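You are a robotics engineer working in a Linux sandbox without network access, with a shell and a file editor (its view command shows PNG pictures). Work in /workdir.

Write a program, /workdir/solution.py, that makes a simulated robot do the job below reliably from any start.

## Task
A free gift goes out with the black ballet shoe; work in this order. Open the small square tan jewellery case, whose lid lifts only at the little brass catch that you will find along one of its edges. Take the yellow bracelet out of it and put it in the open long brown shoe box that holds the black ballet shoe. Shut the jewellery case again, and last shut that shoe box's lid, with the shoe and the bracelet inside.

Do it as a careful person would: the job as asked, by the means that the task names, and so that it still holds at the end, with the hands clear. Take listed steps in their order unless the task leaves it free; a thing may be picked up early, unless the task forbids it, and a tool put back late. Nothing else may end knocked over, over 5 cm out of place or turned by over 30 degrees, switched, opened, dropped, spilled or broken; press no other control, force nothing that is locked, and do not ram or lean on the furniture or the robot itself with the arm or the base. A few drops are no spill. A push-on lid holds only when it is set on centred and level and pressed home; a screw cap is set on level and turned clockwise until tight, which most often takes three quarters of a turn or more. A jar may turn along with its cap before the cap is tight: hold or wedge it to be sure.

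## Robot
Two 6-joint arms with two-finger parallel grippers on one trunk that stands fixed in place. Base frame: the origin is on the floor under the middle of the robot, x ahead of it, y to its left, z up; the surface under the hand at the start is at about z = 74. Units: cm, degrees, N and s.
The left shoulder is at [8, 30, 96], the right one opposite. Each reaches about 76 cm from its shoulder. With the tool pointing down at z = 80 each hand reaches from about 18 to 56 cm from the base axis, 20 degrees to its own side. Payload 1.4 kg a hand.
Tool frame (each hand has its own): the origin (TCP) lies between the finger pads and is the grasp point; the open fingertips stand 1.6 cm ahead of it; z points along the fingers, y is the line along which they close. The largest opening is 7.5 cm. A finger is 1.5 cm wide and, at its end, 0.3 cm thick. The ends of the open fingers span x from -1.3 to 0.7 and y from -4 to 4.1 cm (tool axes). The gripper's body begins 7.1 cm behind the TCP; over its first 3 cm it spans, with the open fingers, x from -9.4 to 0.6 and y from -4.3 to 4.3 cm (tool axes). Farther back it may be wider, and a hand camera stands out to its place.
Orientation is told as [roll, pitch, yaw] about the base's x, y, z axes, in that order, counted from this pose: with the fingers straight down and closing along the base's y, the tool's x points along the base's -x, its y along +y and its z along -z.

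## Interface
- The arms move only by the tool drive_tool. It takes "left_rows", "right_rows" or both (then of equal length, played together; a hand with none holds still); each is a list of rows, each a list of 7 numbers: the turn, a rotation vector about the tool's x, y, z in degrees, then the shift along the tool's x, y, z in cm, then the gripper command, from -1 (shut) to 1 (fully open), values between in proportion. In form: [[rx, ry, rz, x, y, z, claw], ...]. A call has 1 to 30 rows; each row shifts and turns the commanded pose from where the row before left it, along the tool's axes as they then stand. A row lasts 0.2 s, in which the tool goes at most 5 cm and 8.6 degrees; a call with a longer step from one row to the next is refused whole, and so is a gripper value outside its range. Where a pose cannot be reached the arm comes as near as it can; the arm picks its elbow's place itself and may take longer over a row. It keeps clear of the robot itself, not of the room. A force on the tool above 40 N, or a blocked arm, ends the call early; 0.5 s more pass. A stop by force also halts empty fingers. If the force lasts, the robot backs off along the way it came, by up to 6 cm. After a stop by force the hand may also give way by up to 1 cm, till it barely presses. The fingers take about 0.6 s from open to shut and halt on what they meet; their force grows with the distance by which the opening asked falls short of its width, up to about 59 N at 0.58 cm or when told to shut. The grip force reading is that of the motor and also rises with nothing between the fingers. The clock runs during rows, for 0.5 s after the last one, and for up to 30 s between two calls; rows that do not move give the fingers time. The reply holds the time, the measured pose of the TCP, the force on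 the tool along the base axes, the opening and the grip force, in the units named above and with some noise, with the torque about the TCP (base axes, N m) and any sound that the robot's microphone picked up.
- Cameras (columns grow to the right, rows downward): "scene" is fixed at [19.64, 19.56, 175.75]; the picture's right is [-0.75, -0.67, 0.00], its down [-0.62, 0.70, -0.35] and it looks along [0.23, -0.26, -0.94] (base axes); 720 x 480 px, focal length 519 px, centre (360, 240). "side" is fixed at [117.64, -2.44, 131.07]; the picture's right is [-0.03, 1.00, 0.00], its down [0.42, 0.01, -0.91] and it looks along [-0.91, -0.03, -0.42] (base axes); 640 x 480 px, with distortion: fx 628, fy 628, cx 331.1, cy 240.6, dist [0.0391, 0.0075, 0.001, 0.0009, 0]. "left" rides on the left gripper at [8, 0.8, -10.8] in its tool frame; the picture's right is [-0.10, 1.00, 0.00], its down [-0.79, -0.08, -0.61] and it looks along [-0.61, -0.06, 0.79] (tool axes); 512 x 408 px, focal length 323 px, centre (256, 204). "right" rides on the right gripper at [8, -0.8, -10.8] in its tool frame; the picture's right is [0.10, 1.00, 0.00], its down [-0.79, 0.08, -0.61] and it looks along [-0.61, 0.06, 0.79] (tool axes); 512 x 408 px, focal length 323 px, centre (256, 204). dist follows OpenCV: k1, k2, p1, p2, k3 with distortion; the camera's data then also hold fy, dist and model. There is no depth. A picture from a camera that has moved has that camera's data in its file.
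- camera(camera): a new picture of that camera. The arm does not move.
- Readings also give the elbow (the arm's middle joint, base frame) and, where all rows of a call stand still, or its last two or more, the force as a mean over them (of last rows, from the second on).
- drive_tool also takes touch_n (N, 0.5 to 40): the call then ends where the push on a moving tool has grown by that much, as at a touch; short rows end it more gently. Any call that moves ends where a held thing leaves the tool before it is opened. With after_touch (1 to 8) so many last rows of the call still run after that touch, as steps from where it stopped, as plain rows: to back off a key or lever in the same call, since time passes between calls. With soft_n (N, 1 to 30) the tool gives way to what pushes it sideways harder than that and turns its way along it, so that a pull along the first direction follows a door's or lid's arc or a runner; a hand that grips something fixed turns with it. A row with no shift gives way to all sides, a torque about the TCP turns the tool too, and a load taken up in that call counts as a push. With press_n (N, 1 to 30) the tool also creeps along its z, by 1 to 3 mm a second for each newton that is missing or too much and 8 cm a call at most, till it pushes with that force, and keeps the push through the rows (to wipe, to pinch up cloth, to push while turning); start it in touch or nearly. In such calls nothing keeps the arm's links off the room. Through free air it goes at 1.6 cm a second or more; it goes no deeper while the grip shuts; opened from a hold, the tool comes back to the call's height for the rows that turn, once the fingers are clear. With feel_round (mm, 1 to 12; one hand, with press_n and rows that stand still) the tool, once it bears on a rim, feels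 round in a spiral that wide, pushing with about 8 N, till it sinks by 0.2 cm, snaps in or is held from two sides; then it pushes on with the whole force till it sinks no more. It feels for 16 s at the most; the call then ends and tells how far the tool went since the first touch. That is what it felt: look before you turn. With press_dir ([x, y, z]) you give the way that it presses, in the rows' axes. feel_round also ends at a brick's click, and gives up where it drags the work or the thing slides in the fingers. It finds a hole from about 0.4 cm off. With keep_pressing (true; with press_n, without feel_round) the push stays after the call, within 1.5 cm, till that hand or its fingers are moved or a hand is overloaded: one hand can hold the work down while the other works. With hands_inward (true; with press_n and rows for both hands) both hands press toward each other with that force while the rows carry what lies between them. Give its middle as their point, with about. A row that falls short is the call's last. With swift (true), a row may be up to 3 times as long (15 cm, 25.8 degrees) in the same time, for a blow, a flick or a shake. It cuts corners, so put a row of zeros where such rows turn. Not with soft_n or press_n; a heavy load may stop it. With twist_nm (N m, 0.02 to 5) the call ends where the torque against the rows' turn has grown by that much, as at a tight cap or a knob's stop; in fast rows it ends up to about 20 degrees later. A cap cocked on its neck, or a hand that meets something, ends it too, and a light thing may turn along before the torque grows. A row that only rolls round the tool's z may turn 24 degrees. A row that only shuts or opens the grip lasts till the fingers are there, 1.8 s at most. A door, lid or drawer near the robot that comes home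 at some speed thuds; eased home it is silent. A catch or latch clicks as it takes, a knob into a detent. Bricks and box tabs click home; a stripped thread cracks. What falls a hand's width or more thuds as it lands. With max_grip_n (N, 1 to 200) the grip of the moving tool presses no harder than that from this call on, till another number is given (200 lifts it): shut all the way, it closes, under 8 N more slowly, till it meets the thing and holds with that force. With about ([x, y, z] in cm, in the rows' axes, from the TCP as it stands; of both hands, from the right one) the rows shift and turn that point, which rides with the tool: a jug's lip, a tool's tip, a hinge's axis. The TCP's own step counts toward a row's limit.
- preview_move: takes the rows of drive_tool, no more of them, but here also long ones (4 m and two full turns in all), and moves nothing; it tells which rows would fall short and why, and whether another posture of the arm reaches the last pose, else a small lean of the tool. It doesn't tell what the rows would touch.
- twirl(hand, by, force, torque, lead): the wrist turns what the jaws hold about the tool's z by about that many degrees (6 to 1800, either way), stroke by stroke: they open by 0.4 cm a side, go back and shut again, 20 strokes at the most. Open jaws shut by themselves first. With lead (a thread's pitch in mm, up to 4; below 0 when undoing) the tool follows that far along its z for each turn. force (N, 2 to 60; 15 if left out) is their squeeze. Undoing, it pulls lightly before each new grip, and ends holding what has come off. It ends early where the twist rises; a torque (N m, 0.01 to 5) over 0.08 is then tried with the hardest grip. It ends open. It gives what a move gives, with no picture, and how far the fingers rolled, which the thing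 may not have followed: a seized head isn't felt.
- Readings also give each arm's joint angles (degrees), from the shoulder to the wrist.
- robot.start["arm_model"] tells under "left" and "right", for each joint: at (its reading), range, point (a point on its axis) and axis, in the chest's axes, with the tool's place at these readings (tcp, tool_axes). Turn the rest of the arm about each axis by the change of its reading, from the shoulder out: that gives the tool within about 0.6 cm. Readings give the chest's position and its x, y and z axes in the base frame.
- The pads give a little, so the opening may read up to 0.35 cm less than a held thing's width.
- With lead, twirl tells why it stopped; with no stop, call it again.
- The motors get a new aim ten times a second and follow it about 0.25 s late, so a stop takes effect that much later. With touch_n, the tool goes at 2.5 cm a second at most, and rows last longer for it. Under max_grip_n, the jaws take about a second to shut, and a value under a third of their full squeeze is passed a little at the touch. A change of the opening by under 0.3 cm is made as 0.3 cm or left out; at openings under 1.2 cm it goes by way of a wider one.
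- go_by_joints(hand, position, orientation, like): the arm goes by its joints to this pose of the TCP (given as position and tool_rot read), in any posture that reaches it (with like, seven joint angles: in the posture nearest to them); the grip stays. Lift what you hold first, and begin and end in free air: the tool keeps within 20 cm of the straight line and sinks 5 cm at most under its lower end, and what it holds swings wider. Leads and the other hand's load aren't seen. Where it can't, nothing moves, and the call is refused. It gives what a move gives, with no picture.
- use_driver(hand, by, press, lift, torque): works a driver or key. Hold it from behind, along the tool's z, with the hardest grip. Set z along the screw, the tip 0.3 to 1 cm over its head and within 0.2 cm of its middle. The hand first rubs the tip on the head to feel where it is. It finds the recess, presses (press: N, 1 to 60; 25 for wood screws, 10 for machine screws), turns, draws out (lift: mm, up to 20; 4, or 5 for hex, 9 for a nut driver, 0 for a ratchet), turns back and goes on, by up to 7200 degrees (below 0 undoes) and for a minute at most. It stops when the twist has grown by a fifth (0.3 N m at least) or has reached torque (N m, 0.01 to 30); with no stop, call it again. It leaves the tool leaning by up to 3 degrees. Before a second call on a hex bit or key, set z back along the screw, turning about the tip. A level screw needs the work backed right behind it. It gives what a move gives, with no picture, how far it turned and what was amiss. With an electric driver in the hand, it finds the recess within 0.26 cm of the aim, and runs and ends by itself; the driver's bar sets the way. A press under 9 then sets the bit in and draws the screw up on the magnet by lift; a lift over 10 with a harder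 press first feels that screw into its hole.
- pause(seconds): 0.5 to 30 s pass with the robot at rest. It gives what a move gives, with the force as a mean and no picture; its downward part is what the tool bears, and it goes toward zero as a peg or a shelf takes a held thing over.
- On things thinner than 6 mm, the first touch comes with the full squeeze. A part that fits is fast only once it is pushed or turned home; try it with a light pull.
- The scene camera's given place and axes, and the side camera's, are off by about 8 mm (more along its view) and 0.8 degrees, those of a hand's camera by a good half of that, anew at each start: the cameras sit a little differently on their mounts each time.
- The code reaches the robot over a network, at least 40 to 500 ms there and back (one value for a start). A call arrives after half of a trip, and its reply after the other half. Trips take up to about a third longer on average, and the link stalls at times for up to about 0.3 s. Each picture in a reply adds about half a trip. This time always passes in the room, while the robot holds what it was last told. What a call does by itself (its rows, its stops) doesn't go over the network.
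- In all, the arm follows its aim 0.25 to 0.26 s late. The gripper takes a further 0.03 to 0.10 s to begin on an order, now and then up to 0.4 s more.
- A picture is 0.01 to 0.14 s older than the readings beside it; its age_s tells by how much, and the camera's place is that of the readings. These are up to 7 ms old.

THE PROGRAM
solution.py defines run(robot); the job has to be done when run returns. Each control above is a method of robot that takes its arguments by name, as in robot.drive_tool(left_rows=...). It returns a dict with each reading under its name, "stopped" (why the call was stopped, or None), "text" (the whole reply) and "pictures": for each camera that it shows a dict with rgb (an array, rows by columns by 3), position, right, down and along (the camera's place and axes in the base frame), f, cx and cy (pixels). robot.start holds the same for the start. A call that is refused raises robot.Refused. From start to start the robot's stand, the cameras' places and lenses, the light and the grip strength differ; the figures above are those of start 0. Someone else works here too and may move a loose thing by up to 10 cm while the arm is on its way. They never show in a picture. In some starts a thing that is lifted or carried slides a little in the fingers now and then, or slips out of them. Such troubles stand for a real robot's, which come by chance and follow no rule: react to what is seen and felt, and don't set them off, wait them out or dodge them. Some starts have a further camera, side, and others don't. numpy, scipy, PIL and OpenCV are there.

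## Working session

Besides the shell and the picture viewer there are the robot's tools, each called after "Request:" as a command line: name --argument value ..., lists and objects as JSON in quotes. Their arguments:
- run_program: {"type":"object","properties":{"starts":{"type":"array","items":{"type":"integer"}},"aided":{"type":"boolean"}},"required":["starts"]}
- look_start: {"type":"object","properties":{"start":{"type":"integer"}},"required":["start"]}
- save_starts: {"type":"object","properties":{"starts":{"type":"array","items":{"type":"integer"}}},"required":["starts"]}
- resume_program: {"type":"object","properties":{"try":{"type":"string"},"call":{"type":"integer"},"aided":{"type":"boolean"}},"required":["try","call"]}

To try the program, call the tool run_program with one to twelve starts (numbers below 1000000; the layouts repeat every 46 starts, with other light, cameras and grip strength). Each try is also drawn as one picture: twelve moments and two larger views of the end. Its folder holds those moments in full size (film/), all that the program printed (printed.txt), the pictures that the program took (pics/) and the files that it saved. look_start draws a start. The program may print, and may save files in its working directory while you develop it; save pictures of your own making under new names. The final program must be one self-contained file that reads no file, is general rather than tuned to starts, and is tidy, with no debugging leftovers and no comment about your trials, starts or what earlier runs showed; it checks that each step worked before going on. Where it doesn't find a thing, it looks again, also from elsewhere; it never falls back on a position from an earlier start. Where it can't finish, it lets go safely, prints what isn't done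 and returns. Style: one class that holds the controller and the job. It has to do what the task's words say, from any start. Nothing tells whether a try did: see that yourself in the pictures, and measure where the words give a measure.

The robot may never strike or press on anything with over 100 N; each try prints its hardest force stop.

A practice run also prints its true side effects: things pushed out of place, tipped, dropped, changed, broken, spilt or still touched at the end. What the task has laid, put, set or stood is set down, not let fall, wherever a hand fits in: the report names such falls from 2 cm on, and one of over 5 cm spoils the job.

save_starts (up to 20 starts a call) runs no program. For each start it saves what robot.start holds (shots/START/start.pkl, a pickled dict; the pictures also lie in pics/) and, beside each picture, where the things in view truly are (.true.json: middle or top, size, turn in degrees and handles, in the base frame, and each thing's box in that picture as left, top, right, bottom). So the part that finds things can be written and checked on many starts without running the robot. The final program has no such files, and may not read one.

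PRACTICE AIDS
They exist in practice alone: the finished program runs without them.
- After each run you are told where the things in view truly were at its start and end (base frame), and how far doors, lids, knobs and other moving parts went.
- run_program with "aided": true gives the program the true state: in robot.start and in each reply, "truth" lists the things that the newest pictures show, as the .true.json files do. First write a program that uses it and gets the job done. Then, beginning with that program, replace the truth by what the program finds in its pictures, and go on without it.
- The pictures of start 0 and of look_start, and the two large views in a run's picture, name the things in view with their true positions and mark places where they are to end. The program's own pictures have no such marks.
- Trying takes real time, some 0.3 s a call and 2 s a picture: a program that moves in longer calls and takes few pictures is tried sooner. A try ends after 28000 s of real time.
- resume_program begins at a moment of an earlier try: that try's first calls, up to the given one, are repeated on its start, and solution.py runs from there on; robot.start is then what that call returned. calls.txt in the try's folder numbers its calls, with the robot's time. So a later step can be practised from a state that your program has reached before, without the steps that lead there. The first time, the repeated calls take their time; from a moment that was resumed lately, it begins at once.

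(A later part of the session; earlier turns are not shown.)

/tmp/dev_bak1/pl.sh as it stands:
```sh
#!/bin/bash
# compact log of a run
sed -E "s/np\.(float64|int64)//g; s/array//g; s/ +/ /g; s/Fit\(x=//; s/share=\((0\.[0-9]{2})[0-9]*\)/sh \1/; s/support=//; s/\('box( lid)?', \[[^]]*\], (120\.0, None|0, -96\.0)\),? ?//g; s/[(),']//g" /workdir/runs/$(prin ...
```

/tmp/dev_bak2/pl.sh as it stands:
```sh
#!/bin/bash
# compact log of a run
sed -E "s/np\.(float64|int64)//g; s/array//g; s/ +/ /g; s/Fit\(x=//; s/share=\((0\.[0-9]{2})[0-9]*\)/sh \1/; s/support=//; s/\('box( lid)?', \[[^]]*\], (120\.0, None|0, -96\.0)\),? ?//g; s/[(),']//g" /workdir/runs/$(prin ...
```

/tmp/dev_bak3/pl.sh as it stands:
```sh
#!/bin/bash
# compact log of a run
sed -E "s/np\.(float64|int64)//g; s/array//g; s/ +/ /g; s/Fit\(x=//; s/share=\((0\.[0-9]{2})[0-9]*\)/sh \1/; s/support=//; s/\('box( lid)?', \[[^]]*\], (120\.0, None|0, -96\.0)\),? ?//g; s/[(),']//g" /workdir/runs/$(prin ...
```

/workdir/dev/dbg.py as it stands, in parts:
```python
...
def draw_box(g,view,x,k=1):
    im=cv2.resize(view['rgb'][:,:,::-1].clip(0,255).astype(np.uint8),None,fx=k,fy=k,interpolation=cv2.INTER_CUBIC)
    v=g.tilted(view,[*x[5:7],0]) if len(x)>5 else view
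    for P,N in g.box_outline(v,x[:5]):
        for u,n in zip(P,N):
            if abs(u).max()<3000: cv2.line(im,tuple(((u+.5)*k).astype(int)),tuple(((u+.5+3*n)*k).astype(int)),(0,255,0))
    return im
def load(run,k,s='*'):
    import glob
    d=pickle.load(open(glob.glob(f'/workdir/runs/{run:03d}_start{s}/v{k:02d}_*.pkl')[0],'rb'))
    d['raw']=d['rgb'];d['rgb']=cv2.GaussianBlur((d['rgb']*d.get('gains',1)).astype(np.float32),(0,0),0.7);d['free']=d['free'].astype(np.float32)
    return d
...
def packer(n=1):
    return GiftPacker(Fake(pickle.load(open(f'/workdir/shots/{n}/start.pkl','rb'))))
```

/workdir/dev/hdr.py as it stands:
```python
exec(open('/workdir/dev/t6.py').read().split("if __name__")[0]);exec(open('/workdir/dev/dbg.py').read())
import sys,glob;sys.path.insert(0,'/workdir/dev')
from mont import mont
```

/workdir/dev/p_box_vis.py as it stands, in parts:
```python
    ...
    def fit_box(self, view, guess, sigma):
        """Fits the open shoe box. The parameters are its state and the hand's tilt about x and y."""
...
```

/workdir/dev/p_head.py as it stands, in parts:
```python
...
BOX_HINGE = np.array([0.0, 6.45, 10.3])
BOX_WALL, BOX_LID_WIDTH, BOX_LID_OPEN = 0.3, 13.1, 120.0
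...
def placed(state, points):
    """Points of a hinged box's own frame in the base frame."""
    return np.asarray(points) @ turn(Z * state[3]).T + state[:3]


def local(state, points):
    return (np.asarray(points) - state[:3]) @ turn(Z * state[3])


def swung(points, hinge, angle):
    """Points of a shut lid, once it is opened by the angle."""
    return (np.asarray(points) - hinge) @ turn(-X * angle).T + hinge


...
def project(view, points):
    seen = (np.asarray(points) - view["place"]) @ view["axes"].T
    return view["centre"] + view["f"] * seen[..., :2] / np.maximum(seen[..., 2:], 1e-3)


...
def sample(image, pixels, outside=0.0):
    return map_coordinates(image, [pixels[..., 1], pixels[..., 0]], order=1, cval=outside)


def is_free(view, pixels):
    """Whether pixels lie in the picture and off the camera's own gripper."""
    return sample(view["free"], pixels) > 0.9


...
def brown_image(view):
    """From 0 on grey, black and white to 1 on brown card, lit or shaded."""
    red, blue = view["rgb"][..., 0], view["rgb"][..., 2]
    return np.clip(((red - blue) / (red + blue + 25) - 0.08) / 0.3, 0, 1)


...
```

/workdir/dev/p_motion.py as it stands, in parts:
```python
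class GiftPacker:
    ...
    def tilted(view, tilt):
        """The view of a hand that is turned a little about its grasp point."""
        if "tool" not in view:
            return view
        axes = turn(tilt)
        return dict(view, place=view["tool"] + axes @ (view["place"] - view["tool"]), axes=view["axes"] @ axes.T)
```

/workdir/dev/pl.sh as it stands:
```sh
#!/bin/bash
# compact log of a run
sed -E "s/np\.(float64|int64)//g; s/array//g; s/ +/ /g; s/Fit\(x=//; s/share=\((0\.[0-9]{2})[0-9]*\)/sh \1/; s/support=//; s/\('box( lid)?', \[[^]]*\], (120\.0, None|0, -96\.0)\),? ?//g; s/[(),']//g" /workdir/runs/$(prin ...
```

```bash
cd /workdir; cat dev/p_head.py
```

```text
"""Moves the bracelet from the jewellery case into the shoe box and shuts both.

The right hand works the case; it passes the bracelet to the left hand, which works
the shoe box. Units are cm, degrees and N.

Case and shoe box are both hinged boxes. The state of one is [x, y, z, yaw, lid]: the
middle of its underside, its turn about the vertical and the lid's angle. In its own
frame x runs along the hinge, y from the lid's free edge to the hinge, and z up.
"""
import itertools
from collections import namedtuple

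import cv2
import numpy as np
from scipy.ndimage import gaussian_filter, map_coordinates
from scipy.optimize import least_squares

X, Y, Z = np.eye(3)
TABLE_Z = 74.0
CLEAR_Z = TABLE_Z + 23
SIDE = {"left": 1, "right": -1}
ATTEMPTS = 6

CASE_HALF, CASE_RIM, CASE_LID = 5.0, 2.8, 1.45
CASE_HINGE = np.array([0.0, CASE_HALF, CASE_RIM])
CASE_FLOOR, CASE_WALL = 0.4, 0.3
# Lid angles as seen: shut, raised enough to push on, and wide open.
CASE_SHUT, CASE_RAISED, CASE_OPEN = 4.5, 25.0, 85.0
CATCH = np.array([0.0, -5.42, 3.4])
CATCH_WIDTH = 2.55

BOX_HALF_LENGTH, BOX_HALF_WIDTH, BOX_RIM = 14.7, 6.4, 10.2
BOX_HINGE = np.array([0.0, 6.45, 10.3])
BOX_WALL, BOX_LID_WIDTH, BOX_LID_OPEN = 0.3, 13.1, 120.0

SHOE_HALF_SIZE = (11.5, 3.2)
RING_RADIUS, RING_WALL = 3.05, 0.8
# The least and most that shut fingers read with the bracelet between them.
RING_GRIP = (0.35, 1.25)
# Where the left hand holds the bracelet's middle, in its tool frame.
RING_IN_LEFT = np.array([-0.3, 0.0, RING_RADIUS - 0.4])

OPEN, PICK_OPENING = 7.5, 2.7
FINGERTIP = np.array([0.1, 0.0, 1.55])
# One finger's outline as its hand camera sees it, from the pad's far edge round the tip
# (tool axes, y counted outward from the pad), and the samples taken on each stretch.
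FINGER = np.array([[-4.57, 0.19, -3.21], [-1.56, -0.03, -0.07], [-0.42, 0.0, 1.46],
                   [0.59, 0.02, 1.52], [0.62, 0.26, 1.6], [0.68, 0.76, -1.24],
                   [0.75, 2.17, -4.77]])
FINGER_SAMPLES = (14, 8, 5, 2, 14, 14)
# Balls (middle in the tool frame, radius) that cover a hand behind its fingers.
HAND_BALLS = np.array([[-1.5, -2.2, -8.5, 3], [-1.5, 2.2, -8.5, 3], [-7, -2.2, -8.5, 3],
                       [-7, 2.2, -8.5, 3], [8, 0, -11.5, 3.2], [3.5, 0, -12, 3],
                       [-4.4, 0, -14, 5], [-4.4, 0, -20, 5], [-4.4, 0, -26, 5]])
# The right hand camera's nominal place and axes (right, down, along) in the tool frame.
CAMERA_PLACE = np.array([8.0, -0.8, -10.8])
CAMERA_AXES = np.array([[0.0974, 0.9953, 0.0], [-0.787, 0.077, -0.6122],
                        [-0.6093, 0.0597, 0.7907]])
# The tint of grey things that the colour rules expect.
GREY = np.array([1.06, 1.0, 0.94])
ROWS_PER_CALL = 30
# How far friction makes each joint trail its command; the third joint is fixed.
JOINT_LAG = np.array([0.15, 0.7, 0.0, 0.38, 0.28, 0.3, 0.25])
JOINT_MARGIN = np.array([3.0, 3.0, 0.0, 26.0, 6.0, 3.0, 3.0])
MOTION_WEIGHTS = np.array([1, 1, 1, 0.35, 0.35, 0.35])

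Fit = namedtuple("Fit", "x share support")


def require(condition, trouble):
    if not condition:
        raise RuntimeError(trouble)


def least_first(*angles):
    """All combinations of these angles, ordered by their sum."""
    return sorted(itertools.product(*angles), key=sum)


def unit(v):
    return v / np.linalg.norm(v, axis=-1, keepdims=True)


def turn(vector):
    """Rotation matrix of a rotation vector."""
    return cv2.Rodrigues(np.radians(np.asarray(vector, float)))[0]


def turn_vector(matrix):
    return np.degrees(cv2.Rodrigues(matrix)[0].ravel())


def attitude(yaw, pitch=0.0, roll=0.0):
    """Tool axes as columns; a negative pitch points the fingers toward the heading."""
    return turn(Z * yaw) @ turn(Y * pitch) @ turn(X * roll) @ np.diag([-1.0, 1.0, -1.0])


def motion(start, end):
    """Shift and rotation vector from one pose (place, axes) to another."""
    return np.r_[end[0] - start[0], turn_vector(end[1] @ start[1].T)]


def displaced(pose, by):
    return pose[0] + by[:3], turn(by[3:]) @ pose[1]


def joint_change(jacobian, by):
    """The change of the joints that moves the tool by this much, damped near singular postures."""
    weighted = jacobian * MOTION_WEIGHTS[:, None]
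    return weighted.T @ np.linalg.solve(weighted @ weighted.T + 0.0012 * np.eye(6), by * MOTION_WEIGHTS)


def heading(vector):
    return np.degrees(np.arctan2(vector[1], vector[0]))


def wrap(angle):
    return (angle + 180.0) % 360.0 - 180.0


def away(state):
    """The heading along a box's hinge that points away from the robot."""
    return (state[3] + 90) % 180 - 90


def placed(state, points):
    """Points of a hinged box's own frame in the base frame."""
    return np.asarray(points) @ turn(Z * state[3]).T + state[:3]


def local(state, points):
    return (np.asarray(points) - state[:3]) @ turn(Z * state[3])


def swung(points, hinge, angle):
    """Points of a shut lid, once it is opened by the angle."""
    return (np.asarray(points) - hinge) @ turn(-X * angle).T + hinge


def chamfered(low, high, bevel=0.12):
    corners = []
    for upper in itertools.product((False, True), repeat=3):
        corner, inward = np.where(upper, high, low), np.where(upper, -bevel, bevel)
        corners += [corner + inward * (1 - axis) for axis in np.eye(3)]
    return np.array(corners)


def along(start, end, count):
    """Evenly spread points on a line, and the line's direction at each."""
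    start, end = np.asarray(start, float), np.asarray(end, float)
    share = (np.arange(count)[:, None] + 0.5) / count
    return start + share * (end - start), np.tile(unit(end - start), (count, 1))


def finger_outlines(opening):
    """Points on the outlines of both fingers, and their directions, in the tool frame."""
    stretches = []
    for side in (-1, 1):
        outline = FINGER * [1, side, 1] + Y * side * opening / 2
        for start, end, count in zip(outline, outline[1:], FINGER_SAMPLES):
            stretches.append(along(*(start, end)[::side], count))
    return [np.concatenate(part) for part in zip(*stretches)]


def beyond_block(points, low, high):
    """How far points lie outside a block; negative inside it."""
    return np.maximum(low - points, points - high).max(-1)


def project(view, points):
    seen = (np.asarray(points) - view["place"]) @ view["axes"].T
    return view["centre"] + view["f"] * seen[..., :2] / np.maximum(seen[..., 2:], 1e-3)


def project_edge(view, points, ahead):
    """Pixels of edge points, and the normals there, given a point a little ahead of each."""
    pixels = project(view, points)
    tangents = unit(project(view, ahead) - pixels + 1e-12)
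    return pixels, tangents[:, ::-1] * [1, -1]


def sample(image, pixels, outside=0.0):
    return map_coordinates(image, [pixels[..., 1], pixels[..., 0]], order=1, cval=outside)


def is_free(view, pixels):
    """Whether pixels lie in the picture and off the camera's own gripper."""
    return sample(view["free"], pixels) > 0.9


def region(view, corners):
    """Mask of the free pixels that a convex shape in the room covers."""
    mask = np.zeros_like(view["free"])
    cv2.fillConvexPoly(mask, cv2.convexHull(project(view, corners).round().astype(np.int32)), 1)
    return mask * view["free"] > 0


def plan_view(view, image, middle, half, step, outside=0.0):
    """An image redrawn on the level plane through the middle; rows run along x."""
    ticks = np.arange(-half, half + step / 2, step)
    points = middle + ticks[:, None, None] * X + ticks[None, :, None] * Y
    pixels = project(view, points)
    values = np.where(is_free(view, pixels), sample(image, pixels), outside)
    return values.astype(np.float32), points


def best_matches(view, image, middle, half, size, yaws, count):
    """Likeliest places and turns of a level rectangle that is high in an image from 0 to 1."""
    step = 0.5
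    values, points = plan_view(view, image, middle, half, step, 0.5)
    ticks = np.arange(-16, 16.1, step)
    grid = ticks[:, None, None] * X[:2] + ticks[None, :, None] * Y[:2]
    scores = []
    for yaw in yaws:
        beyond = (np.abs(grid @ turn(Z * yaw)[:2, :2]) - size).max(2)
        inside, around = beyond < -0.6, np.abs(beyond - 1.7) < 1.1
        scores.append(cv2.filter2D(values, -1, inside / inside.sum() - around / around.sum()))
    scores, found = np.array(scores), []
    while len(found) < count and scores.max() > 0.35:
        k, i, j = np.unravel_index(scores.argmax(), scores.shape)
        found.append((points[i, j], yaws[k]))
        scores[:, np.linalg.norm(points - points[i, j], axis=2) < 6] = 0
    return found


def colour_gains(rgb):
    """Gains that take a camera's colour cast out, judged by the commonest grey in a picture."""
    pixels = rgb[::4, ::4].reshape(-1, 3) + 1.0
    tints, cast = np.vstack([pixels / pixels.mean(1, keepdims=True), GREY]), GREY
    for radius in (0.2, 0.12, 0.08, 0.08):
        distance = np.linalg.norm(tints - cast, axis=1)
        cast = np.median(tints[distance <= max(radius, distance.min())], 0)
    return np.clip(GREY / cast, 0.9, 1.1)


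def brown_image(view):
    """From 0 on grey, black and white to 1 on brown card, lit or shaded."""
    red, blue = view["rgb"][..., 0], view["rgb"][..., 2]
    return np.clip(((red - blue) / (red + blue + 25) - 0.08) / 0.3, 0, 1)


def tan_image(view):
    """High on tan leather, even in glaring light, and low on grey."""
    return view["rgb"][..., 0] - 0.7 * view["rgb"][..., 2]


def gold_image(view):
    """From 0 to 1: how yellow, rather than tan or grey, each pixel is."""
    red, green, blue = np.moveaxis(view["rgb"], 2, 0)
    yellow = (green - blue - 0.9 * np.abs(red - green)) / (green + 40)
    return np.clip((yellow - 0.12) / 0.18, 0, 1)


def ring_image(view):
    """An image in which the bracelet stands out as a ridge, on lining, table or card."""
    return (gold_image(view) + (view["rgb"][..., 1] - view["rgb"][..., 2]) / 50) / 2


def nearest_peaks(response, offsets):
    """Offset and height of the highest peak in each row of a response."""
    rows = np.arange(len(response))
    top = response.argmax(1).clip(1, len(offsets) - 2)
    before, peak, after = (response[rows, top + k] for k in (-1, 0, 1))
    shift = 0.5 * (before - after) / np.minimum(before - 2 * peak + after, -1e-9)
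    return offsets[top] + np.clip(shift, -1, 1) * (offsets[1] - offsets[0]), peak


def step_response(image, floor):
    """Response to an image falling along the normal; 1 means a clear edge."""
    def respond(pixels, normals):
        return (sample(image, pixels - normals) - sample(image, pixels + normals)) / floor
    return respond


def explore(view, drawn, respond, guess, sigma):
    """A rough fit from afar, by a random search that narrows round its best trials."""
    random = np.random.default_rng()
    trials = guess + sigma * random.standard_normal((4000, len(guess)))
    middle = guess
    for _ in range(12):
        pixels, normals = drawn(middle)
        slopes = np.array([(drawn(middle + step)[0] - pixels) / step.sum() for step in np.diag(sigma / 10)])
        moved = pixels + np.tensordot(trials - middle, slopes, 1)
        score = (respond(moved, normals).clip(0, 1) * is_free(view, moved)).sum(-1)
        best = trials[np.argsort((((trials - guess) / sigma) ** 2).sum(1) - score)[:80]]
        first, second, third = best[random.integers(len(best), size=(3, 1200))]
        trials = np.r_[best, first + random.uniform(0, 0.7, (1200, 1)) * (second - third)]
        middle = best[0]
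    return middle


def align(view, edges, respond, guess, sigma, reaches, start=None):
    """Fits a model's edges to a picture.

    edges(x) picks the samples that show at the parameters x, and returns a function that
    gives their pixels and normals for any parameters. Returns the fitted parameters, the
    share of the samples that lie on an edge of the picture, and a score for ranking fits.
    """
    guess = np.asarray(guess, float)
    x = guess if start is None else start
    for reach in reaches:
        drawn = edges(x)
        pixels, normals = drawn(x)
        free = is_free(view, pixels)
        if free.sum() < 20:
            return Fit(x, 0.0, 0)
        offsets = np.arange(-reach, reach + 0.1, 0.5)
        lines = pixels + offsets[:, None, None] * normals
        response = (respond(lines, normals) * is_free(view, lines)).T
        offset, height = nearest_peaks(response * (1 - 0.3 * (offsets / reach) ** 2), offsets)
        goal = pixels + offset[:, None] * normals
        weight = np.clip(2 * height - 0.6, 0, 1) * free
        scale = max(reach / 6, 0.6)

        def misses(trial):
            return ((drawn(trial)[0] - goal) * normals).sum(1)

        def residuals(trial):
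            damped = misses(trial) / scale
            damped *= np.sqrt(np.log1p(damped ** 2 + 1e-9) / (damped ** 2 + 1e-9))
            return np.r_[damped * weight, 2 * (trial - guess) / sigma]

        x = least_squares(residuals, x, x_scale=sigma, max_nfev=15).x
    hits = ((np.abs(misses(x)) < 1.5) & (weight > 0.3)).sum()
    return Fit(x, hits / free.sum(), hits - (free.sum() - hits) / 4)
```

```bash
cd /workdir; cat dev/p_case_vis.py
```

```text
    # ---------------------------------------------------------------- seeing the case

    def fit_case(self, view, guess, sigma, reaches):
        """Fits the case's outline. The parameters are its state and the hand's tilt about x and y."""
        half = np.array([CASE_HALF, CASE_HALF, 0])
        base = chamfered(-half, half + Z * CASE_RIM)
        lid = chamfered(Z * CASE_RIM - half, half + Z * (CASE_RIM + CASE_LID))

        def world(x, points, on_lid):
            return placed(x, np.where(on_lid, swung(points, CASE_HINGE, x[4]), points))

        def edges(x):
            seen = self.tilted(view, [*x[5:], 0])
            pixels = [project(seen, world(x, part, part is lid)).astype(np.float32) for part in (base, lid)]
            hulls = [cv2.convexHull(part, returnPoints=False)[:, 0] for part in pixels]
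            samples = [(base[0], X, False)]
            for k, part in enumerate((base, lid)):
                other = pixels[1 - k][hulls[1 - k]]
                for a, b in zip(hulls[k], np.roll(hulls[k], -1)):
                    count = int(min(np.linalg.norm(pixels[k][a] - pixels[k][b]), 300) / 4)
                    if count < 2:
                        continue
                    points, tangents = along(part[a], part[b], count)
                    for point, tangent, pixel in zip(points, tangents, project(seen, world(x, points, k == 1))):
                        if cv2.pointPolygonTest(other, tuple(pixel), True) < 0.7:
                            samples.append((point, tangent, k == 1))
            points, tangents, on_lid = (np.array(part) for part in zip(*samples))
            return lambda trial: project_edge(self.tilted(view, [*trial[5:], 0]),
                                              world(trial, points, on_lid[:, None]),
                                              world(trial, points + 0.01 * tangents, on_lid[:, None]))

        tan = tan_image(view)
        x, share, support = align(view, edges, step_response(tan, 20), np.r_[guess, 0, 0], np.array(sigma), reaches)
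        # The base of an open case has the outline of a shut one, so the tan area covered counts too.
        seen = self.tilted(view, [*x[5:], 0])
        covered = region(seen, world(x, base, False)) | region(seen, world(x, lid, True))
        return Fit(x, share, support + np.clip((tan[covered] - 48) / 15, -1, 1).sum() / 100)

    def search_case(self, view, middle, half):
        """A fit of the case, or None. The yaw of a shut one is still open to quarter turns."""
        top = Z * (CASE_RIM + CASE_LID)
        tan = np.maximum(np.clip((tan_image(view) - 40) / 60, 0, 1), brown_image(view))
        depth, reaches = (2, (16, 10, 6, 3, 3)) if "tool" in view else (0.3, (7, 4, 2))
        shapes = [(0, 0)]
        if self.case is not None:
            shapes += itertools.product(range(0, 360, 90), (45, 95))
        for place, yaw in best_matches(view, tan, middle + top, half, CASE_HALF, np.arange(-45, 45, 7.5), 3):
            if np.any(np.abs(local(self.box, place)[:2]) > 17):
                best = max((self.fit_case(view, [*(place - top), yaw + quarter, lid],
                                          [3, 3, depth, 10, 15 if lid else 0.01, 4, 4], reaches)
                            for quarter, lid in shapes), key=lambda fit: fit.support * (fit.x[4] > -5))
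                if best.share > 0.6:
                    return best
        return None

    @staticmethod
    def catch_side(view, case):
        """The case's yaw with the catch where its own frame has it, or None if that isn't plain."""
        contrasts = []
        for quarter in range(4):
            state = case + [0, 0, 0, 90 * quarter, 0]
            colours = []
            for middle in (0, -2.3, 2.3):
                patch = [CATCH + [middle + a, b, 0.15] for a in np.linspace(-0.6, 0.6, 5) for b in (-0.2, 0)]
                pixels = project(view, placed(state, patch))
                pixels = pixels[is_free(view, pixels)]
                if len(pixels):
                    colours.append([sample(plane, pixels).mean() for plane in np.moveaxis(view["rgb"], 2, 0)])
            colours = np.array(colours)
            contrasts.append(np.linalg.norm(colours[1:] - colours[0], axis=1).min() if len(colours) == 3 else 0)
        second, best = np.argsort(contrasts)[-2:]
        if contrasts[best] > max(30, 2 * contrasts[second]):
            return wrap(case[3] + 90 * best)
        return None

    def adopt(self, hand, fit):
        """Takes over the hand's tilt from a fit and returns the state in it."""
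        self.skew[hand] = turn([*fit.x[5:], 0]) @ self.skew[hand]
        return fit.x[:5]

    def track_case(self, view, lids, slack=1.0):
        """Updates the case from a right hand view, trying these lid angles; tells whether it fitted."""
        sigma = [slack, slack, 0.7 * slack, 3 * slack, 15 if max(lids) > 1 else 0.01, 1.5, 1.5]
        reaches = [reach for reach in (20, 12, 6, 3, 3) if reach <= 20 * slack]
        fits = [self.fit_case(view, [*self.case[:4], lid], sigma, reaches) for lid in lids]
        best = max(fits, key=lambda fit: fit.support * (fit.x[4] > -5))
        if best.share > 0.6:
            self.case = self.adopt("right", best)
        return best.share > 0.6

    # ---------------------------------------------------------------- seeing the bracelet

    @staticmethod
    def ring_points(count=72):
        angles = np.linspace(0, 2 * np.pi, count, endpoint=False)
        return RING_RADIUS * np.c_[np.cos(angles), np.sin(angles), 0 * angles]

    def search_ring(self, view, middle, half):
        """The middle of a bracelet that lies flat near this place, at its height; or None."""
        step = 0.15 if half < 12 else 0.3
        plan, points = plan_view(view, ring_image(view), middle, half + 5, step, np.nan)
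        ridges = []
        for point in self.ring_points(36)[:, :2] / step:
            inside, wall, outside = (np.roll(plan, -np.round(point * k).astype(int), (0, 1)) for k in (0.72, 1, 1.28))
            ridges.append(np.clip((wall - np.maximum(inside, outside)) / 0.15, 0, 1))
        share = np.nansum(ridges, 0) / np.maximum(np.isfinite(ridges).sum(0), 30)
        share[np.abs(points - middle).max(2) > half] = 0
        best = np.unravel_index(share.argmax(), share.shape)
        return points[best] if share[best] > 0.62 else None

    def fit_ring(self, view, middle, axes, sigma):
        """Refines the bracelet's middle and axes (z is its normal); also gives the share of it seen."""
        ring = self.ring_points() @ axes.T
        pixel = np.linalg.norm(middle - view["place"]) / view["f"]
        gold = gaussian_filter(ring_image(view), 0.25 * RING_WALL / pixel)

        def drawn(x):
            points = middle + x[:3] + ring @ turn(axes[:, :2] @ x[3:]).T
            pixels = project(view, points)
            tangents = unit(np.roll(pixels, 1, 0) - np.roll(pixels, -1, 0))
            return pixels, tangents[:, ::-1] * [1, -1]

        def respond(pixels, normals):
            across = normals * 0.8 * RING_WALL / pixel
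            return (2 * sample(gold, pixels) - sample(gold, pixels - across) - sample(gold, pixels + across)) / 0.6

        x, share, _ = align(view, lambda _: drawn, respond, np.zeros(5), np.array(sigma),
                            [reach / pixel for reach in (1.2, 0.7, 0.5)])
        return middle + x[:3], turn(axes[:, :2] @ x[3:]) @ axes, share

    def fit_offered_ring(self, before, view, middle, axes):
        """Like fit_ring, for a bracelet that is seen edge-on and wasn't yet there in the view before."""
        sway = np.ones((3, 3), np.uint8)
        change = np.maximum(view["rgb"] - cv2.dilate(before["rgb"], sway), cv2.erode(before["rgb"], sway) - view["rgb"])
        changed = np.clip(change.max(2) / 12 - 1, 0, 1)
        glint = np.clip((view["rgb"][..., 1] - 150) / 40, 0, 1)
        shape = changed * np.clip(2 * brown_image(view), glint, 1)
        angles = np.radians(np.arange(0, 360, 30))[:, None, None]
        wall = self.ring_points() / RING_RADIUS * np.cos(angles) + Z * np.sin(angles)
        tube = (self.ring_points() + wall * RING_WALL / 2).reshape(-1, 3) @ axes.T
        sight = unit(middle - view["place"])
        across = unit(np.cross(sight, axes[:, 2]))
        shifts = np.array([across, np.cross(sight, across), sight])

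        def world(x, points):
            return middle + x[:3] @ shifts + points @ turn(axes[:, :2] @ x[3:]).T

        def edges(x):
            hull = cv2.convexHull(project(view, world(x, tube)).astype(np.float32), returnPoints=False)[:, 0]
            starts, ends = tube[hull], tube[np.roll(hull, -1)]
            return lambda trial: project_edge(view, world(trial, (starts + ends) / 2), world(trial, ends))

        guess, sigma = np.zeros(5), np.array([1.5, 1.5, 2, 8, 8])
        rough = explore(view, edges(guess), step_response(gaussian_filter(shape, 2.5), 0.15), guess, sigma)
        x, share, _ = align(view, edges, step_response(shape, 0.4), guess, sigma, (12, 8, 4, 3), rough)
        return world(x, np.zeros(3)), turn(axes[:, :2] @ x[3:]) @ axes, share
```

```bash
cd /workdir; ls runs/019_start117 runs/019_start117/* | head -80; dev/pl.sh 19 117 | grep -n "fit_box\|== " | head -70
```

```text
runs/019_start117/calls.txt
runs/019_start117/film.png
runs/019_start117/log.txt
runs/019_start117/printed.txt
runs/019_start117/solution.py
runs/019_start117/v01_scene.pkl
runs/019_start117/v02_left.pkl
runs/019_start117/v03_scene.pkl
runs/019_start117/v04_right.pkl
runs/019_start117/v05_right.pkl
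runs/019_start117/v06_right.pkl
runs/019_start117/v07_right.pkl
runs/019_start117/v08_right.pkl
runs/019_start117/v09_right.pkl
runs/019_start117/v10_right.pkl
runs/019_start117/v11_left.pkl
runs/019_start117/v12_left.pkl
runs/019_start117/v13_right.pkl
runs/019_start117/v14_right.pkl
runs/019_start117/v15_right.pkl
runs/019_start117/v16_right.pkl
runs/019_start117/v17_left.pkl
runs/019_start117/v18_right.pkl
runs/019_start117/v19_left.pkl
runs/019_start117/v20_left.pkl
runs/019_start117/v21_left.pkl
runs/019_start117/v22_left.pkl
runs/019_start117/v23_left.pkl
runs/019_start117/v24_left.pkl
runs/019_start117/v25_left.pkl
runs/019_start117/v26_left.pkl
runs/019_start117/v27_right.pkl
runs/019_start117/v28_right.pkl
runs/019_start117/v29_right.pkl
runs/019_start117/v30_left.pkl
runs/019_start117/v31_left.pkl
runs/019_start117/v32_left.pkl
runs/019_start117/v33_left.pkl

runs/019_start117:
calls.txt
film
film.png
log.txt
pics
printed.txt
solution.py
v01_scene.pkl
v02_left.pkl
v03_scene.pkl
v04_right.pkl
v05_right.pkl
v06_right.pkl
v07_right.pkl
v08_right.pkl
v09_right.pkl
v10_right.pkl
v11_left.pkl
v12_left.pkl
v13_right.pkl
v14_right.pkl
v15_right.pkl
v16_right.pkl
v17_left.pkl
v18_right.pkl
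v19_left.pkl
v20_left.pkl
v21_left.pkl
v22_left.pkl
v23_left.pkl
v24_left.pkl
v25_left.pkl
v26_left.pkl
v27_right.pkl
v28_right.pkl
v29_right.pkl
v30_left.pkl
v31_left.pkl
v32_left.pkl
v33_left.pkl
1:== find_box
3: -> fit_box [ 42.34 15.83 74.55 -5.57 128.53 0.  0. ] sh 0.70 84.0
4: -> fit_box [ 42.31 15.82 74.62 174.42 121.18 0.  0. ] sh 0.84 111.5
5: -> fit_box [ 42.34 15.83 74.55 -5.55 126.66 0.  0. ] sh 0.69 82.75
6: -> fit_box [ 42.31 15.82 74.62 174.42 121.18 0.  0. ] sh 0.84 111.5
12: -> fit_box [ 42.11 16.25 73.42 172.51 121.21 -0.15 -3.37] sh 0.94 107.5
13: -> fit_box [ 42.11 16.42 73.68 172.68 121.96 0.31 -3.77] sh 0.92 103.75
15:== open_case
16:== check_case
17:== find_case
26:== lift_by_catch
42:== check_case
57:== push_case_open
64:== check_case
79:== move_bracelet
80:== open_case
81:== check_case
99:== check_box
103: -> fit_box [ 42.21 16.58 73.52 174.62 120.81 -0.5  -0.13] sh 0.91 110.5
104: -> fit_box [ 42.22 16.52 73.49 174.63 119.21 -0.66 -0.1 ] sh 0.85 101.5
108:== pick_bracelet
130:== hand_over
151:== set_down
156: -> fit_box [ 42.36 16.44 73.21 174.1  120.48 1.3  1.1 ] sh 0.70 32.25
157: -> fit_box [ 42.36 16.45 73.21 174.1  120.47 1.3  1.1 ] sh 0.70 32.25
160:== back_off
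161:== park
166:== move_bracelet
167:== check_box
171: -> fit_box [ 42.05 15.7  73.34 174.28 114.84 -2.37 0.65] sh 0.92 87.25
172: -> fit_box [ 42.25 15.88 73.06 174.24 118.14 -1.92 0.6 ] sh 0.85 81.5
174:== set_down
179: -> fit_box [ 41.9  15.78 73.42 174.68 114.75 0.92 1.11] sh 0.90 44.75
180: -> fit_box [ 41.9  15.78 73.42 174.68 114.75 0.92 1.11] sh 0.90 44.75
185: -> fit_box [ 41.89 16.09 73.41 174.29 115.37 -0.08 -0.45] sh 0.84 43.0
186: -> fit_box [ 41.89 16.09 73.41 174.29 115.38 -0.08 -0.45] sh 0.84 43.0
191: -> fit_box [ 41.74 16.44 73.46 174.19 115.37 1.07 -0.01] share=1.0 29.0
192: -> fit_box [ 41.74 16.44 73.46 174.19 115.37 1.07 -0.01] share=1.0 29.0
200:== bracelet_in_box
201:== check_box
205: -> fit_box [ 42.24 16.2  73.41 174.38 117.96 -0.4  -0.95] sh 0.89 108.75
206: -> fit_box [ 42.24 16.29 73.46 174.39 118.63 -0.16 -1.04] sh 0.87 105.0
211:== shut_case
212:== check_case
227:== push_shut
241:== check_case
256:== shut_box
261:== check_box
265: -> fit_box [ 42.23 16.47 73.43 174.59 119.97 0.21 -0.37] sh 0.92 113.75
266: -> fit_box [ 42.23 16.46 73.43 174.59 119.96 0.18 -0.38] sh 0.92 112.5
268:== push_shut
274: -> fit_box [ 42.49 16.6  73.7  174.76 120.44 1.25 0.14] sh 0.96 53.5
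275: -> fit_box [ 42.49 16.6  73.7  174.76 120.44 1.25 0.14] sh 0.96 53.5
```

```bash
cd /workdir; cat dev/dbg.py | head -80; cat dev/t6.py | head -50
```

```text
def draw_case(g,view,x,k=2):
    im=cv2.resize(view['rgb'][:,:,::-1].clip(0,255).astype(np.uint8),None,fx=k,fy=k,interpolation=cv2.INTER_CUBIC)
    v=g.tilted(view,[*x[5:7],0]) if len(x)>5 else view
    half=np.array([5.,5,0])
    for P in (chamfered(-half,half+Z*CASE_RIM),swung(chamfered(Z*CASE_RIM-half,half+Z*(CASE_RIM+CASE_LID)),CASE_HINGE,x[4])):
        u=((project(v,placed(x,P))+.5)*k).astype(np.int32);cv2.polylines(im,[cv2.convexHull(u)],True,(0,255,0))
    return im
def draw_pts(view,P,k=1,im=None,col=(0,0,255)):
    if im is None: im=cv2.resize(view['rgb'][:,:,::-1].clip(0,255).astype(np.uint8),None,fx=k,fy=k)
    for u in (project(view,P)+.5)*k:
        if abs(u).max()<5000: cv2.circle(im,tuple(u.astype(int)),1,col,-1)
    return im
def draw_box(g,view,x,k=1):
    im=cv2.resize(view['rgb'][:,:,::-1].clip(0,255).astype(np.uint8),None,fx=k,fy=k,interpolation=cv2.INTER_CUBIC)
    v=g.tilted(view,[*x[5:7],0]) if len(x)>5 else view
    for P,N in g.box_outline(v,x[:5]):
        for u,n in zip(P,N):
            if abs(u).max()<3000: cv2.line(im,tuple(((u+.5)*k).astype(int)),tuple(((u+.5+3*n)*k).astype(int)),(0,255,0))
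    return im
def load(run,k,s='*'):
    import glob
    d=pickle.load(open(glob.glob(f'/workdir/runs/{run:03d}_start{s}/v{k:02d}_*.pkl')[0],'rb'))
    d['raw']=d['rgb'];d['rgb']=cv2.GaussianBlur((d['rgb']*d.get('gains',1)).astype(np.float32),(0,0),0.7);d['free']=d['free'].astype(np.float32)
    return d
def truth(d,name):
    t=[t for t in d['truth'] or [] if t['name']==name and 'centre' in t]
    return t[0] if t else None
def packer(n=1):
    return GiftPacker(Fake(pickle.load(open(f'/workdir/shots/{n}/start.pkl','rb'))))
import pickle,json,time
src=''.join(open(f'dev/{n}.py').read() for n in('p_head','p_motion','p_case_vis','p_box_vis','p_job'));exec(src)
np.set_printoptions(precision=2,suppress=True,linewidth=200)
class Fake:
    def __init__(s,st): s.start=st;s.pics=dict(st['pictures'])
    def camera(s,camera): return {'pictures':s.pics}
if __name__=='__main__':
  errs=[]
  for n in range(46):
    st=pickle.load(open(f'shots/{n}/start.pkl','rb'));g=GiftPacker(Fake(st))
    tr=[t for t in json.load(open(f'shots/{n}/pics/000_scene.true.json'))['things'] if t['name']=='jewelry case'][0]['centre']
    t=time.time();ok=[g.calibrate(h) for h in('right','left')]
    v=g.view('scene');f=g.search_shut_case(v,np.array([50,-10,74.]),45)
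    if f is None: print(n,'none');continue
    y=g.catch_side(v,f[:5]);errs.append(f[:4]-[*tr[:2],74,0])
    if not all(ok) or y is None or abs(y)>5: print(n,ok,errs[-1],y,round(time.time()-t,1))
  print(np.std(errs,0),np.abs(errs).max(0))
```

```bash
cd /workdir; cat > /tmp/a.py <<'E'
exec(open('/workdir/dev/hdr.py').read())
g=packer(25)
ims=[]
for k,x in ((20,[42.36,16.44,73.21,174.1,120.48,1.3,1.1]),(21,[42.05,15.7,73.34,174.28,114.84,-2.37,0.65]),(22,[41.9,15.78,73.42,174.68,114.75,0.92,1.11]),(12,[42.21,16.58,73.52,174.62,120.81,-0.5,-0.13])):
    d=load(19,k,117); ims.append(draw_box(g,d,np.array(x),2))
cv2.imwrite('/tmp/o.png',np.vstack([np.hstack(ims[:2]),np.hstack(ims[2:])]))
E
python3 /tmp/a.py
```

```text
(no output)
```

View /tmp/o.png

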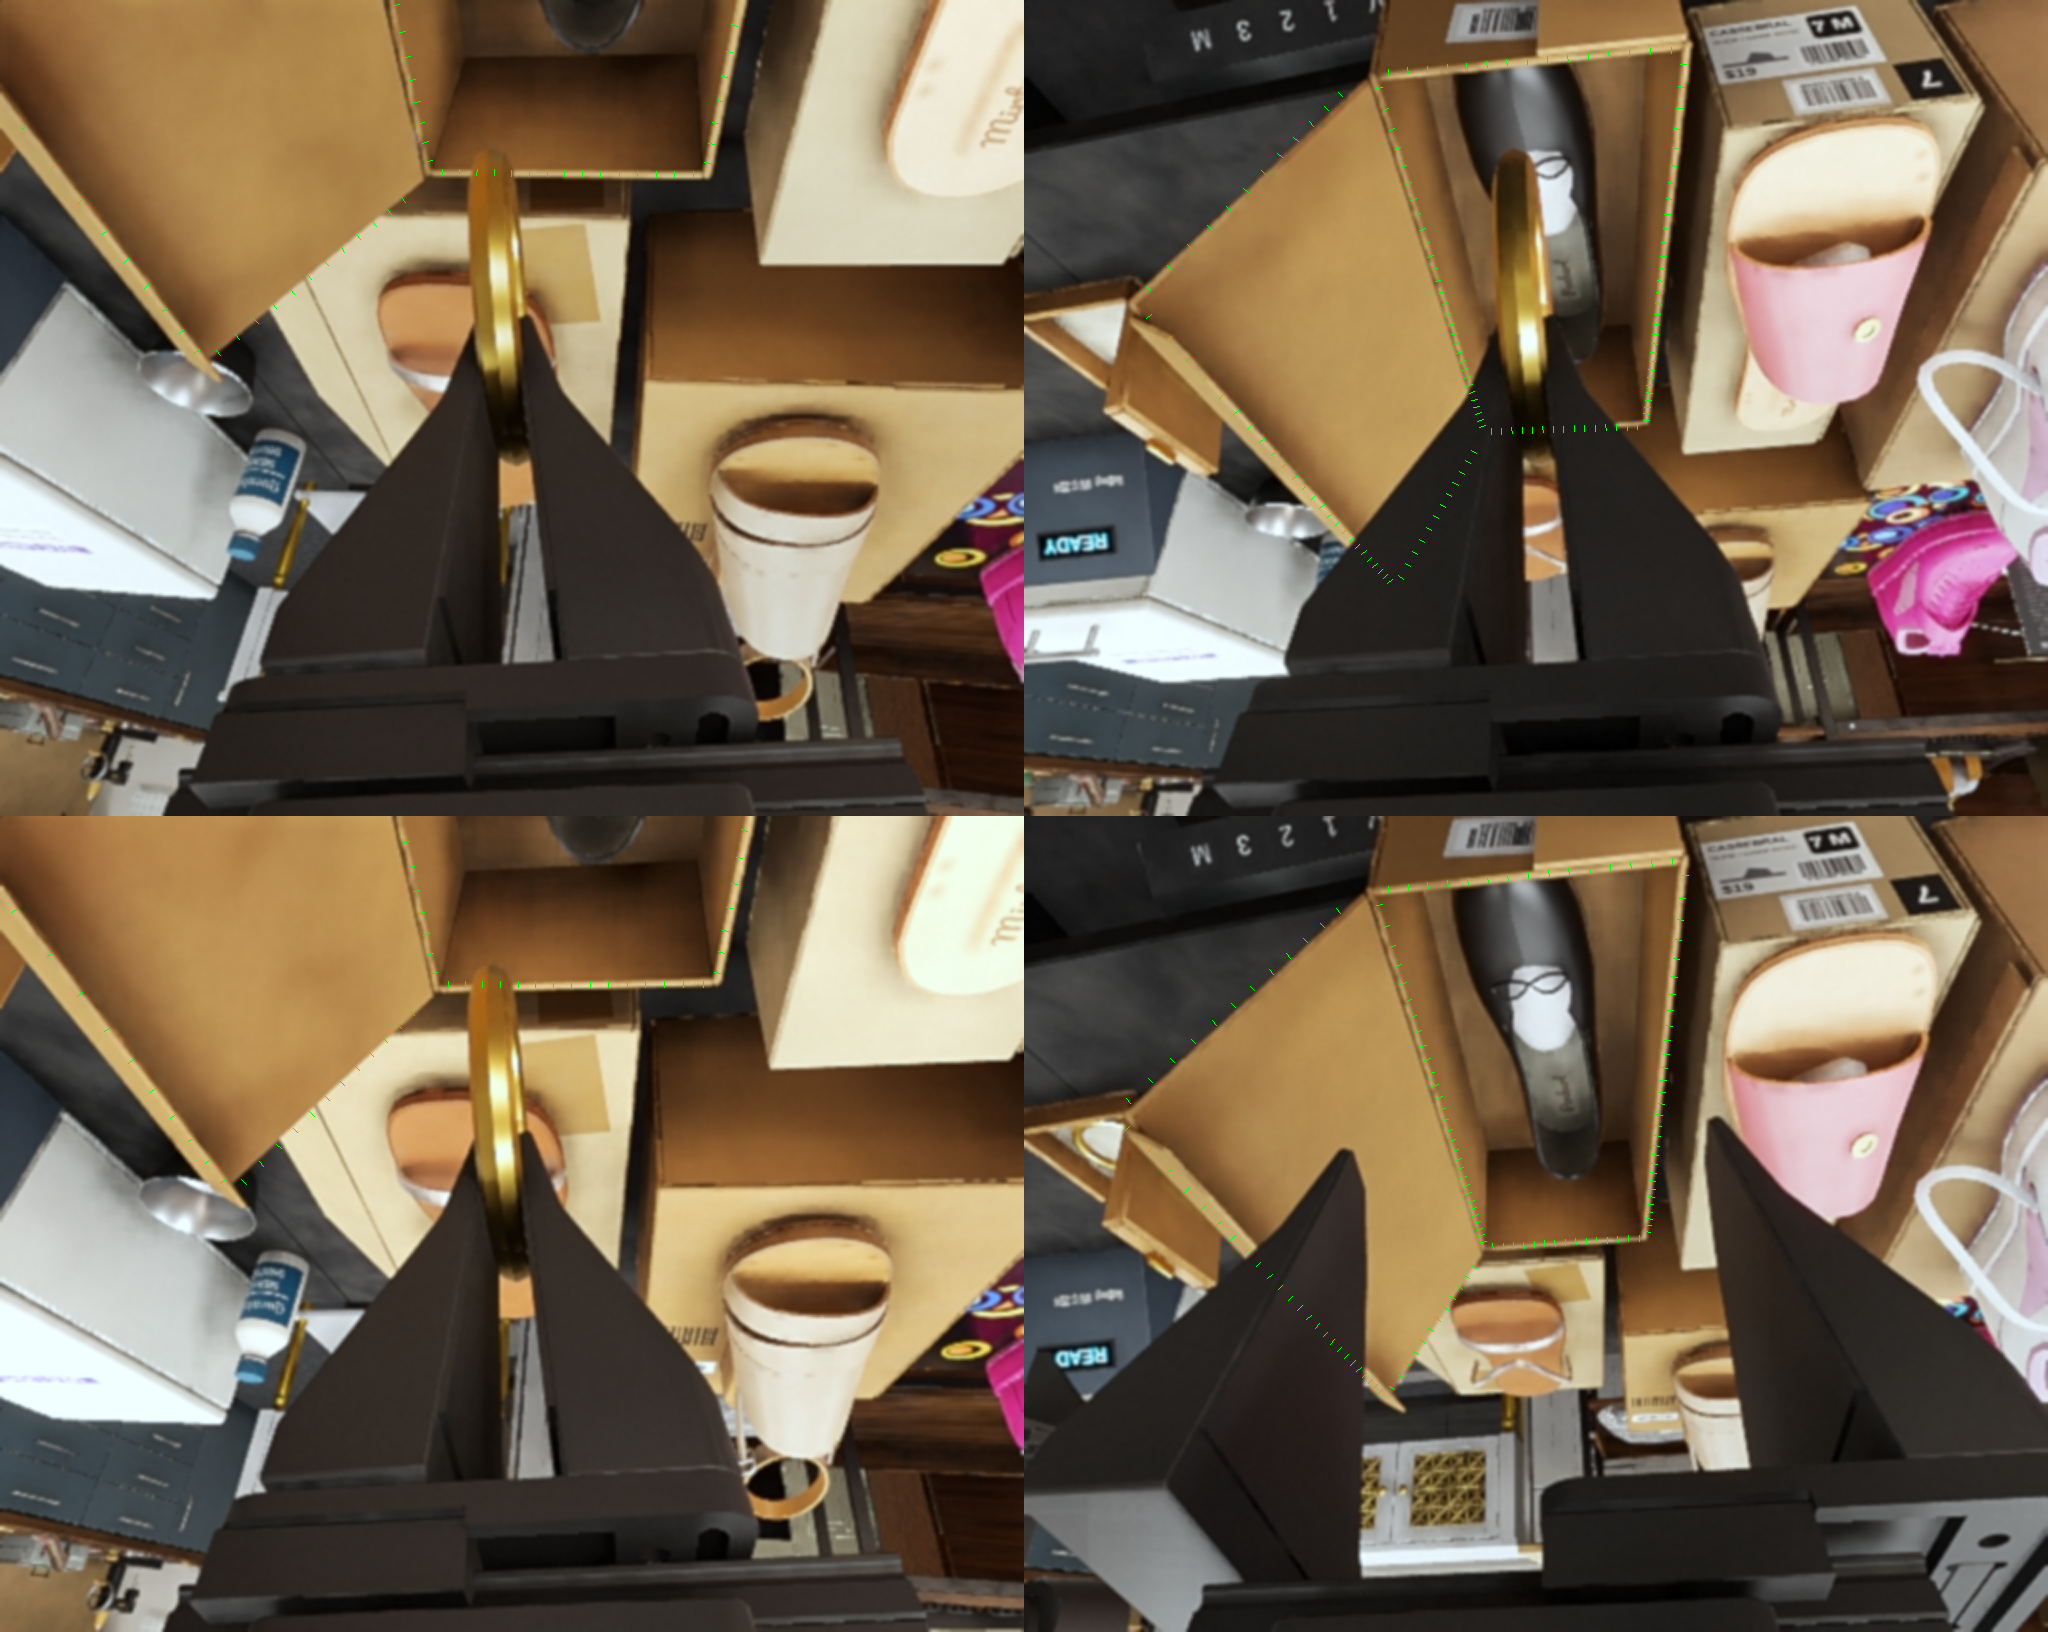

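```bash
cd /workdir; cat > /tmp/a.py <<'E'
exec(open('/workdir/dev/hdr.py').read())
g=packer(25)
rows=[]
import itertools
for s in range(110,118):
  for f in sorted(glob.glob(f'runs/019_start{s}/v*_left.pkl')):
    k=int(f.split('/v')[1][:2]); d=load(19,k,s)
    if d['box'] is None or 'hand_over' in d['step']: continue
    fit=max((g.fit_box(d,[*d['box'][:4],120],[1,1,.7,2,.3,1.5,1.5]) for _ in range(2)),key=lambda f:f.support)
    if fit.share<0.62: continue
    x=fit.x; v=g.tilted(d,[*x[5:],0]); cam=local(x,v['place'])
    br=brown_image(d)
    # scan in lid frame along -y
    best=[]
    ts=np.arange(-3,3.01,0.05)
    prof=[]
    for xx in np.arange(-13,13.1,1):
        P=swung(BOX_HINGE+np.c_[np.full(len(ts),xx),-(BOX_LID_WIDTH+ts),0*ts],BOX_HINGE,120)
        u=project(v,placed(x,P))
        if is_free(d,u).all(): prof.append(sample(br,u))
    if len(prof)<5: continue
    p=np.mean(prof,0); t=ts[np.argmin(np.gradient(gaussian_filter(p,1.5)))]
    c=swung(cam,BOX_HINGE,-120)-BOX_HINGE
    rows.append((c[1],c[2],t)); print(s,k,d['step'][-1],len(prof),round(fit.share,2),c.round(1),round(t,2),'slope',round((c[1]+13.1)/-c[2],2))
E
python3 /tmp/a.py
```

```text
110 2 find_box 6 0.96 [ 29.6 -19.  -18.1] -0.65 slope -0.33
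110 11 check_box 8 0.92 [ 28.8 -18.1 -18.9] 2.25 slope -0.26
110 12 move_bracelet 8 0.93 [ 28.8 -18.  -18.9] 2.25 slope -0.26
110 20 set_down 6 0.96 [  5.  -16.3 -19.1] 0.55 slope -0.17
110 23 check_box 11 0.98 [ 24.  -22.2 -21.7] 0.3 slope -0.42
110 24 bracelet_in_box 11 0.92 [ 24.  -22.1 -21.8] 0.25 slope -0.41
110 28 shut_box 8 0.98 [ 28.9 -17.7 -19.2] 0.2 slope -0.24
110 29 check_box 7 0.94 [ 29.2 -17.8 -19.2] 0.15 slope -0.25
110 30 hook 7 0.98 [ 12.9 -22.1 -11.3] 0.05 slope -0.8
111 11 check_box 11 0.93 [ 29.1 -18.1 -19.3] 0.4 slope -0.26
111 12 move_bracelet 11 0.92 [ 29.1 -18.1 -19.4] 0.4 slope -0.26
111 20 set_down 10 0.84 [  6.3 -16.4 -15.2] 0.15 slope -0.22
111 23 check_box 13 0.99 [ 29.1 -16.8 -20.9] 0.6 slope -0.18
111 26 bracelet_in_box 15 0.84 [ 28.  -19.1 -18.2] 0.85 slope -0.33
111 30 shut_box 10 0.94 [ 29.2 -18.2 -19.2] 0.3 slope -0.26
111 31 check_box 10 0.96 [ 29.  -18.2 -19.2] 0.3 slope -0.27
111 32 hook 7 0.95 [ 15.7 -23.2  -9.5] -0.0 slope -1.06
112 2 find_box 12 0.86 [ 28.1 -18.7 -19.2] 0.8 slope -0.29
112 11 check_box 10 0.92 [ 29.  -17.8 -19.5] 2.5 slope -0.24
112 12 move_bracelet 10 0.93 [ 29.  -17.9 -19.6] 2.55 slope -0.24
112 20 set_down 5 0.95 [  6.3 -14.6 -18.3] -0.0 slope -0.08
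112 23 check_box 9 0.93 [ 29.2 -18.3 -18.8] 2.8 slope -0.27
112 24 bracelet_in_box 9 0.92 [ 29.2 -18.2 -18.8] 2.8 slope -0.27
112 28 shut_box 9 0.94 [ 29.  -17.8 -19. ] 0.25 slope -0.25
112 29 check_box 10 0.93 [ 28.9 -18.1 -19.1] 0.3 slope -0.26
112 30 hook 9 0.91 [ 15.2 -20.8  -9.9] 0.05 slope -0.78
113 2 find_box 6 0.95 [ 30.3 -17.3 -18.9] 0.25 slope -0.22
113 11 check_box 8 0.95 [ 28.4 -18.4 -19.2] 2.45 slope -0.28
113 12 move_bracelet 8 0.94 [ 28.4 -18.4 -19.2] 2.5 slope -0.28
113 20 set_down 6 0.87 [  4.7 -16.5 -19.4] 0.05 slope -0.17
113 23 check_box 10 0.93 [ 28.9 -18.2 -19.7] 0.4 slope -0.26
113 24 bracelet_in_box 10 0.92 [ 28.9 -18.2 -19.7] 0.4 slope -0.26
113 28 shut_box 8 0.94 [ 28.6 -18.  -19.2] 0.2 slope -0.26
113 29 check_box 9 0.93 [ 28.8 -18.2 -19.3] 0.2 slope -0.27
113 30 hook 7 0.91 [ 13.2 -21.6 -10.5] 0.05 slope -0.81
114 2 find_box 7 0.87 [ 27.4 -17.8 -20. ] 0.25 slope -0.24
114 11 check_box 6 0.88 [ 28.9 -17.8 -19.7] 2.9 slope -0.24
114 12 move_bracelet 6 0.89 [ 29.  -17.7 -19.7] 2.9 slope -0.23
114 20 set_down 5 0.91 [  4.4 -15.7 -18.8] 0.1 slope -0.14
114 23 check_box 7 0.89 [ 29.1 -18.3 -19.6] 2.45 slope -0.27
114 24 bracelet_in_box 7 0.88 [ 29.1 -18.3 -19.7] 2.5 slope -0.27
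114 28 shut_box 5 0.9 [ 28.7 -17.9 -19. ] 0.2 slope -0.25
114 29 check_box 6 0.88 [ 28.9 -18.4 -19.2] 0.3 slope -0.28
114 30 hook 6 0.96 [ 12.3 -21.3 -11.1] 0.05 slope -0.74
115 2 find_box 6 0.87 [ 28.4 -17.8 -19.2] 0.25 slope -0.25
115 11 check_box 7 0.88 [ 28.7 -18.4 -19.4] -0.45 slope -0.27
115 12 move_bracelet 7 0.88 [ 28.7 -18.4 -19.5] -0.45 slope -0.27
115 20 set_down 5 0.91 [  4.4 -16.2 -18.9] 0.6 slope -0.16
115 23 check_box 8 0.87 [ 29.2 -18.6 -19.5] -0.5 slope -0.28
115 24 bracelet_in_box 8 0.87 [ 29.2 -18.5 -19.5] 2.9 slope -0.28
115 28 shut_box 7 0.89 [ 28.6 -18.2 -18.6] 0.4 slope -0.27
115 29 check_box 7 0.88 [ 28.7 -18.6 -19. ] 0.45 slope -0.29
115 30 hook 8 0.91 [ 12.8 -22.2 -11.6] 0.05 slope -0.78
116 2 find_box 7 0.91 [ 29.9 -17.9 -18.5] -0.9 slope -0.26
116 11 check_box 7 0.92 [ 28.9 -17.8 -19.3] -0.4 slope -0.24
116 12 move_bracelet 7 0.92 [ 28.9 -17.8 -19.4] -0.4 slope -0.24
116 20 set_down 5 0.98 [  5.3 -15.7 -18.2] 0.5 slope -0.14
116 23 check_box 7 0.87 [ 29.6 -18.1 -19.3] -0.45 slope -0.26
116 24 bracelet_in_box 7 0.88 [ 29.7 -18.1 -19.3] -0.45 slope -0.26
116 28 shut_box 6 0.93 [ 28.8 -18.  -18.7] 0.25 slope -0.26
116 29 check_box 7 0.89 [ 29.1 -18.3 -19.1] 0.35 slope -0.27
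116 30 hook 8 0.93 [ 14.4 -20.9 -10. ] 0.05 slope -0.78
117 2 find_box 8 0.94 [ 28.5 -18.5 -17.7] -0.6 slope -0.31
117 11 check_box 7 0.92 [ 29.  -18.  -19.3] -0.5 slope -0.25
117 12 move_bracelet 7 0.92 [ 29.  -18.  -19.3] -0.5 slope -0.25
117 20 set_down 6 0.75 [  4.3 -17.2 -20. ] 0.7 slope -0.21
117 21 check_box 20 0.82 [ 29.3 -18.5 -19.5] -0.0 slope -0.28
117 22 set_down 7 0.73 [  4.4 -17.8 -19.5] 0.8 slope -0.24
117 25 check_box 6 0.9 [ 29.5 -18.  -19.2] -0.45 slope -0.26
117 26 bracelet_in_box 6 0.9 [ 29.5 -18.  -19.2] -0.45 slope -0.26
117 30 shut_box 6 0.92 [ 28.8 -18.1 -18.4] 0.3 slope -0.27
117 31 check_box 6 0.94 [ 29.1 -18.3 -18.7] 0.35 slope -0.28
117 32 hook 7 0.96 [ 12.7 -21.8 -11. ] -0.0 slope -0.79
```

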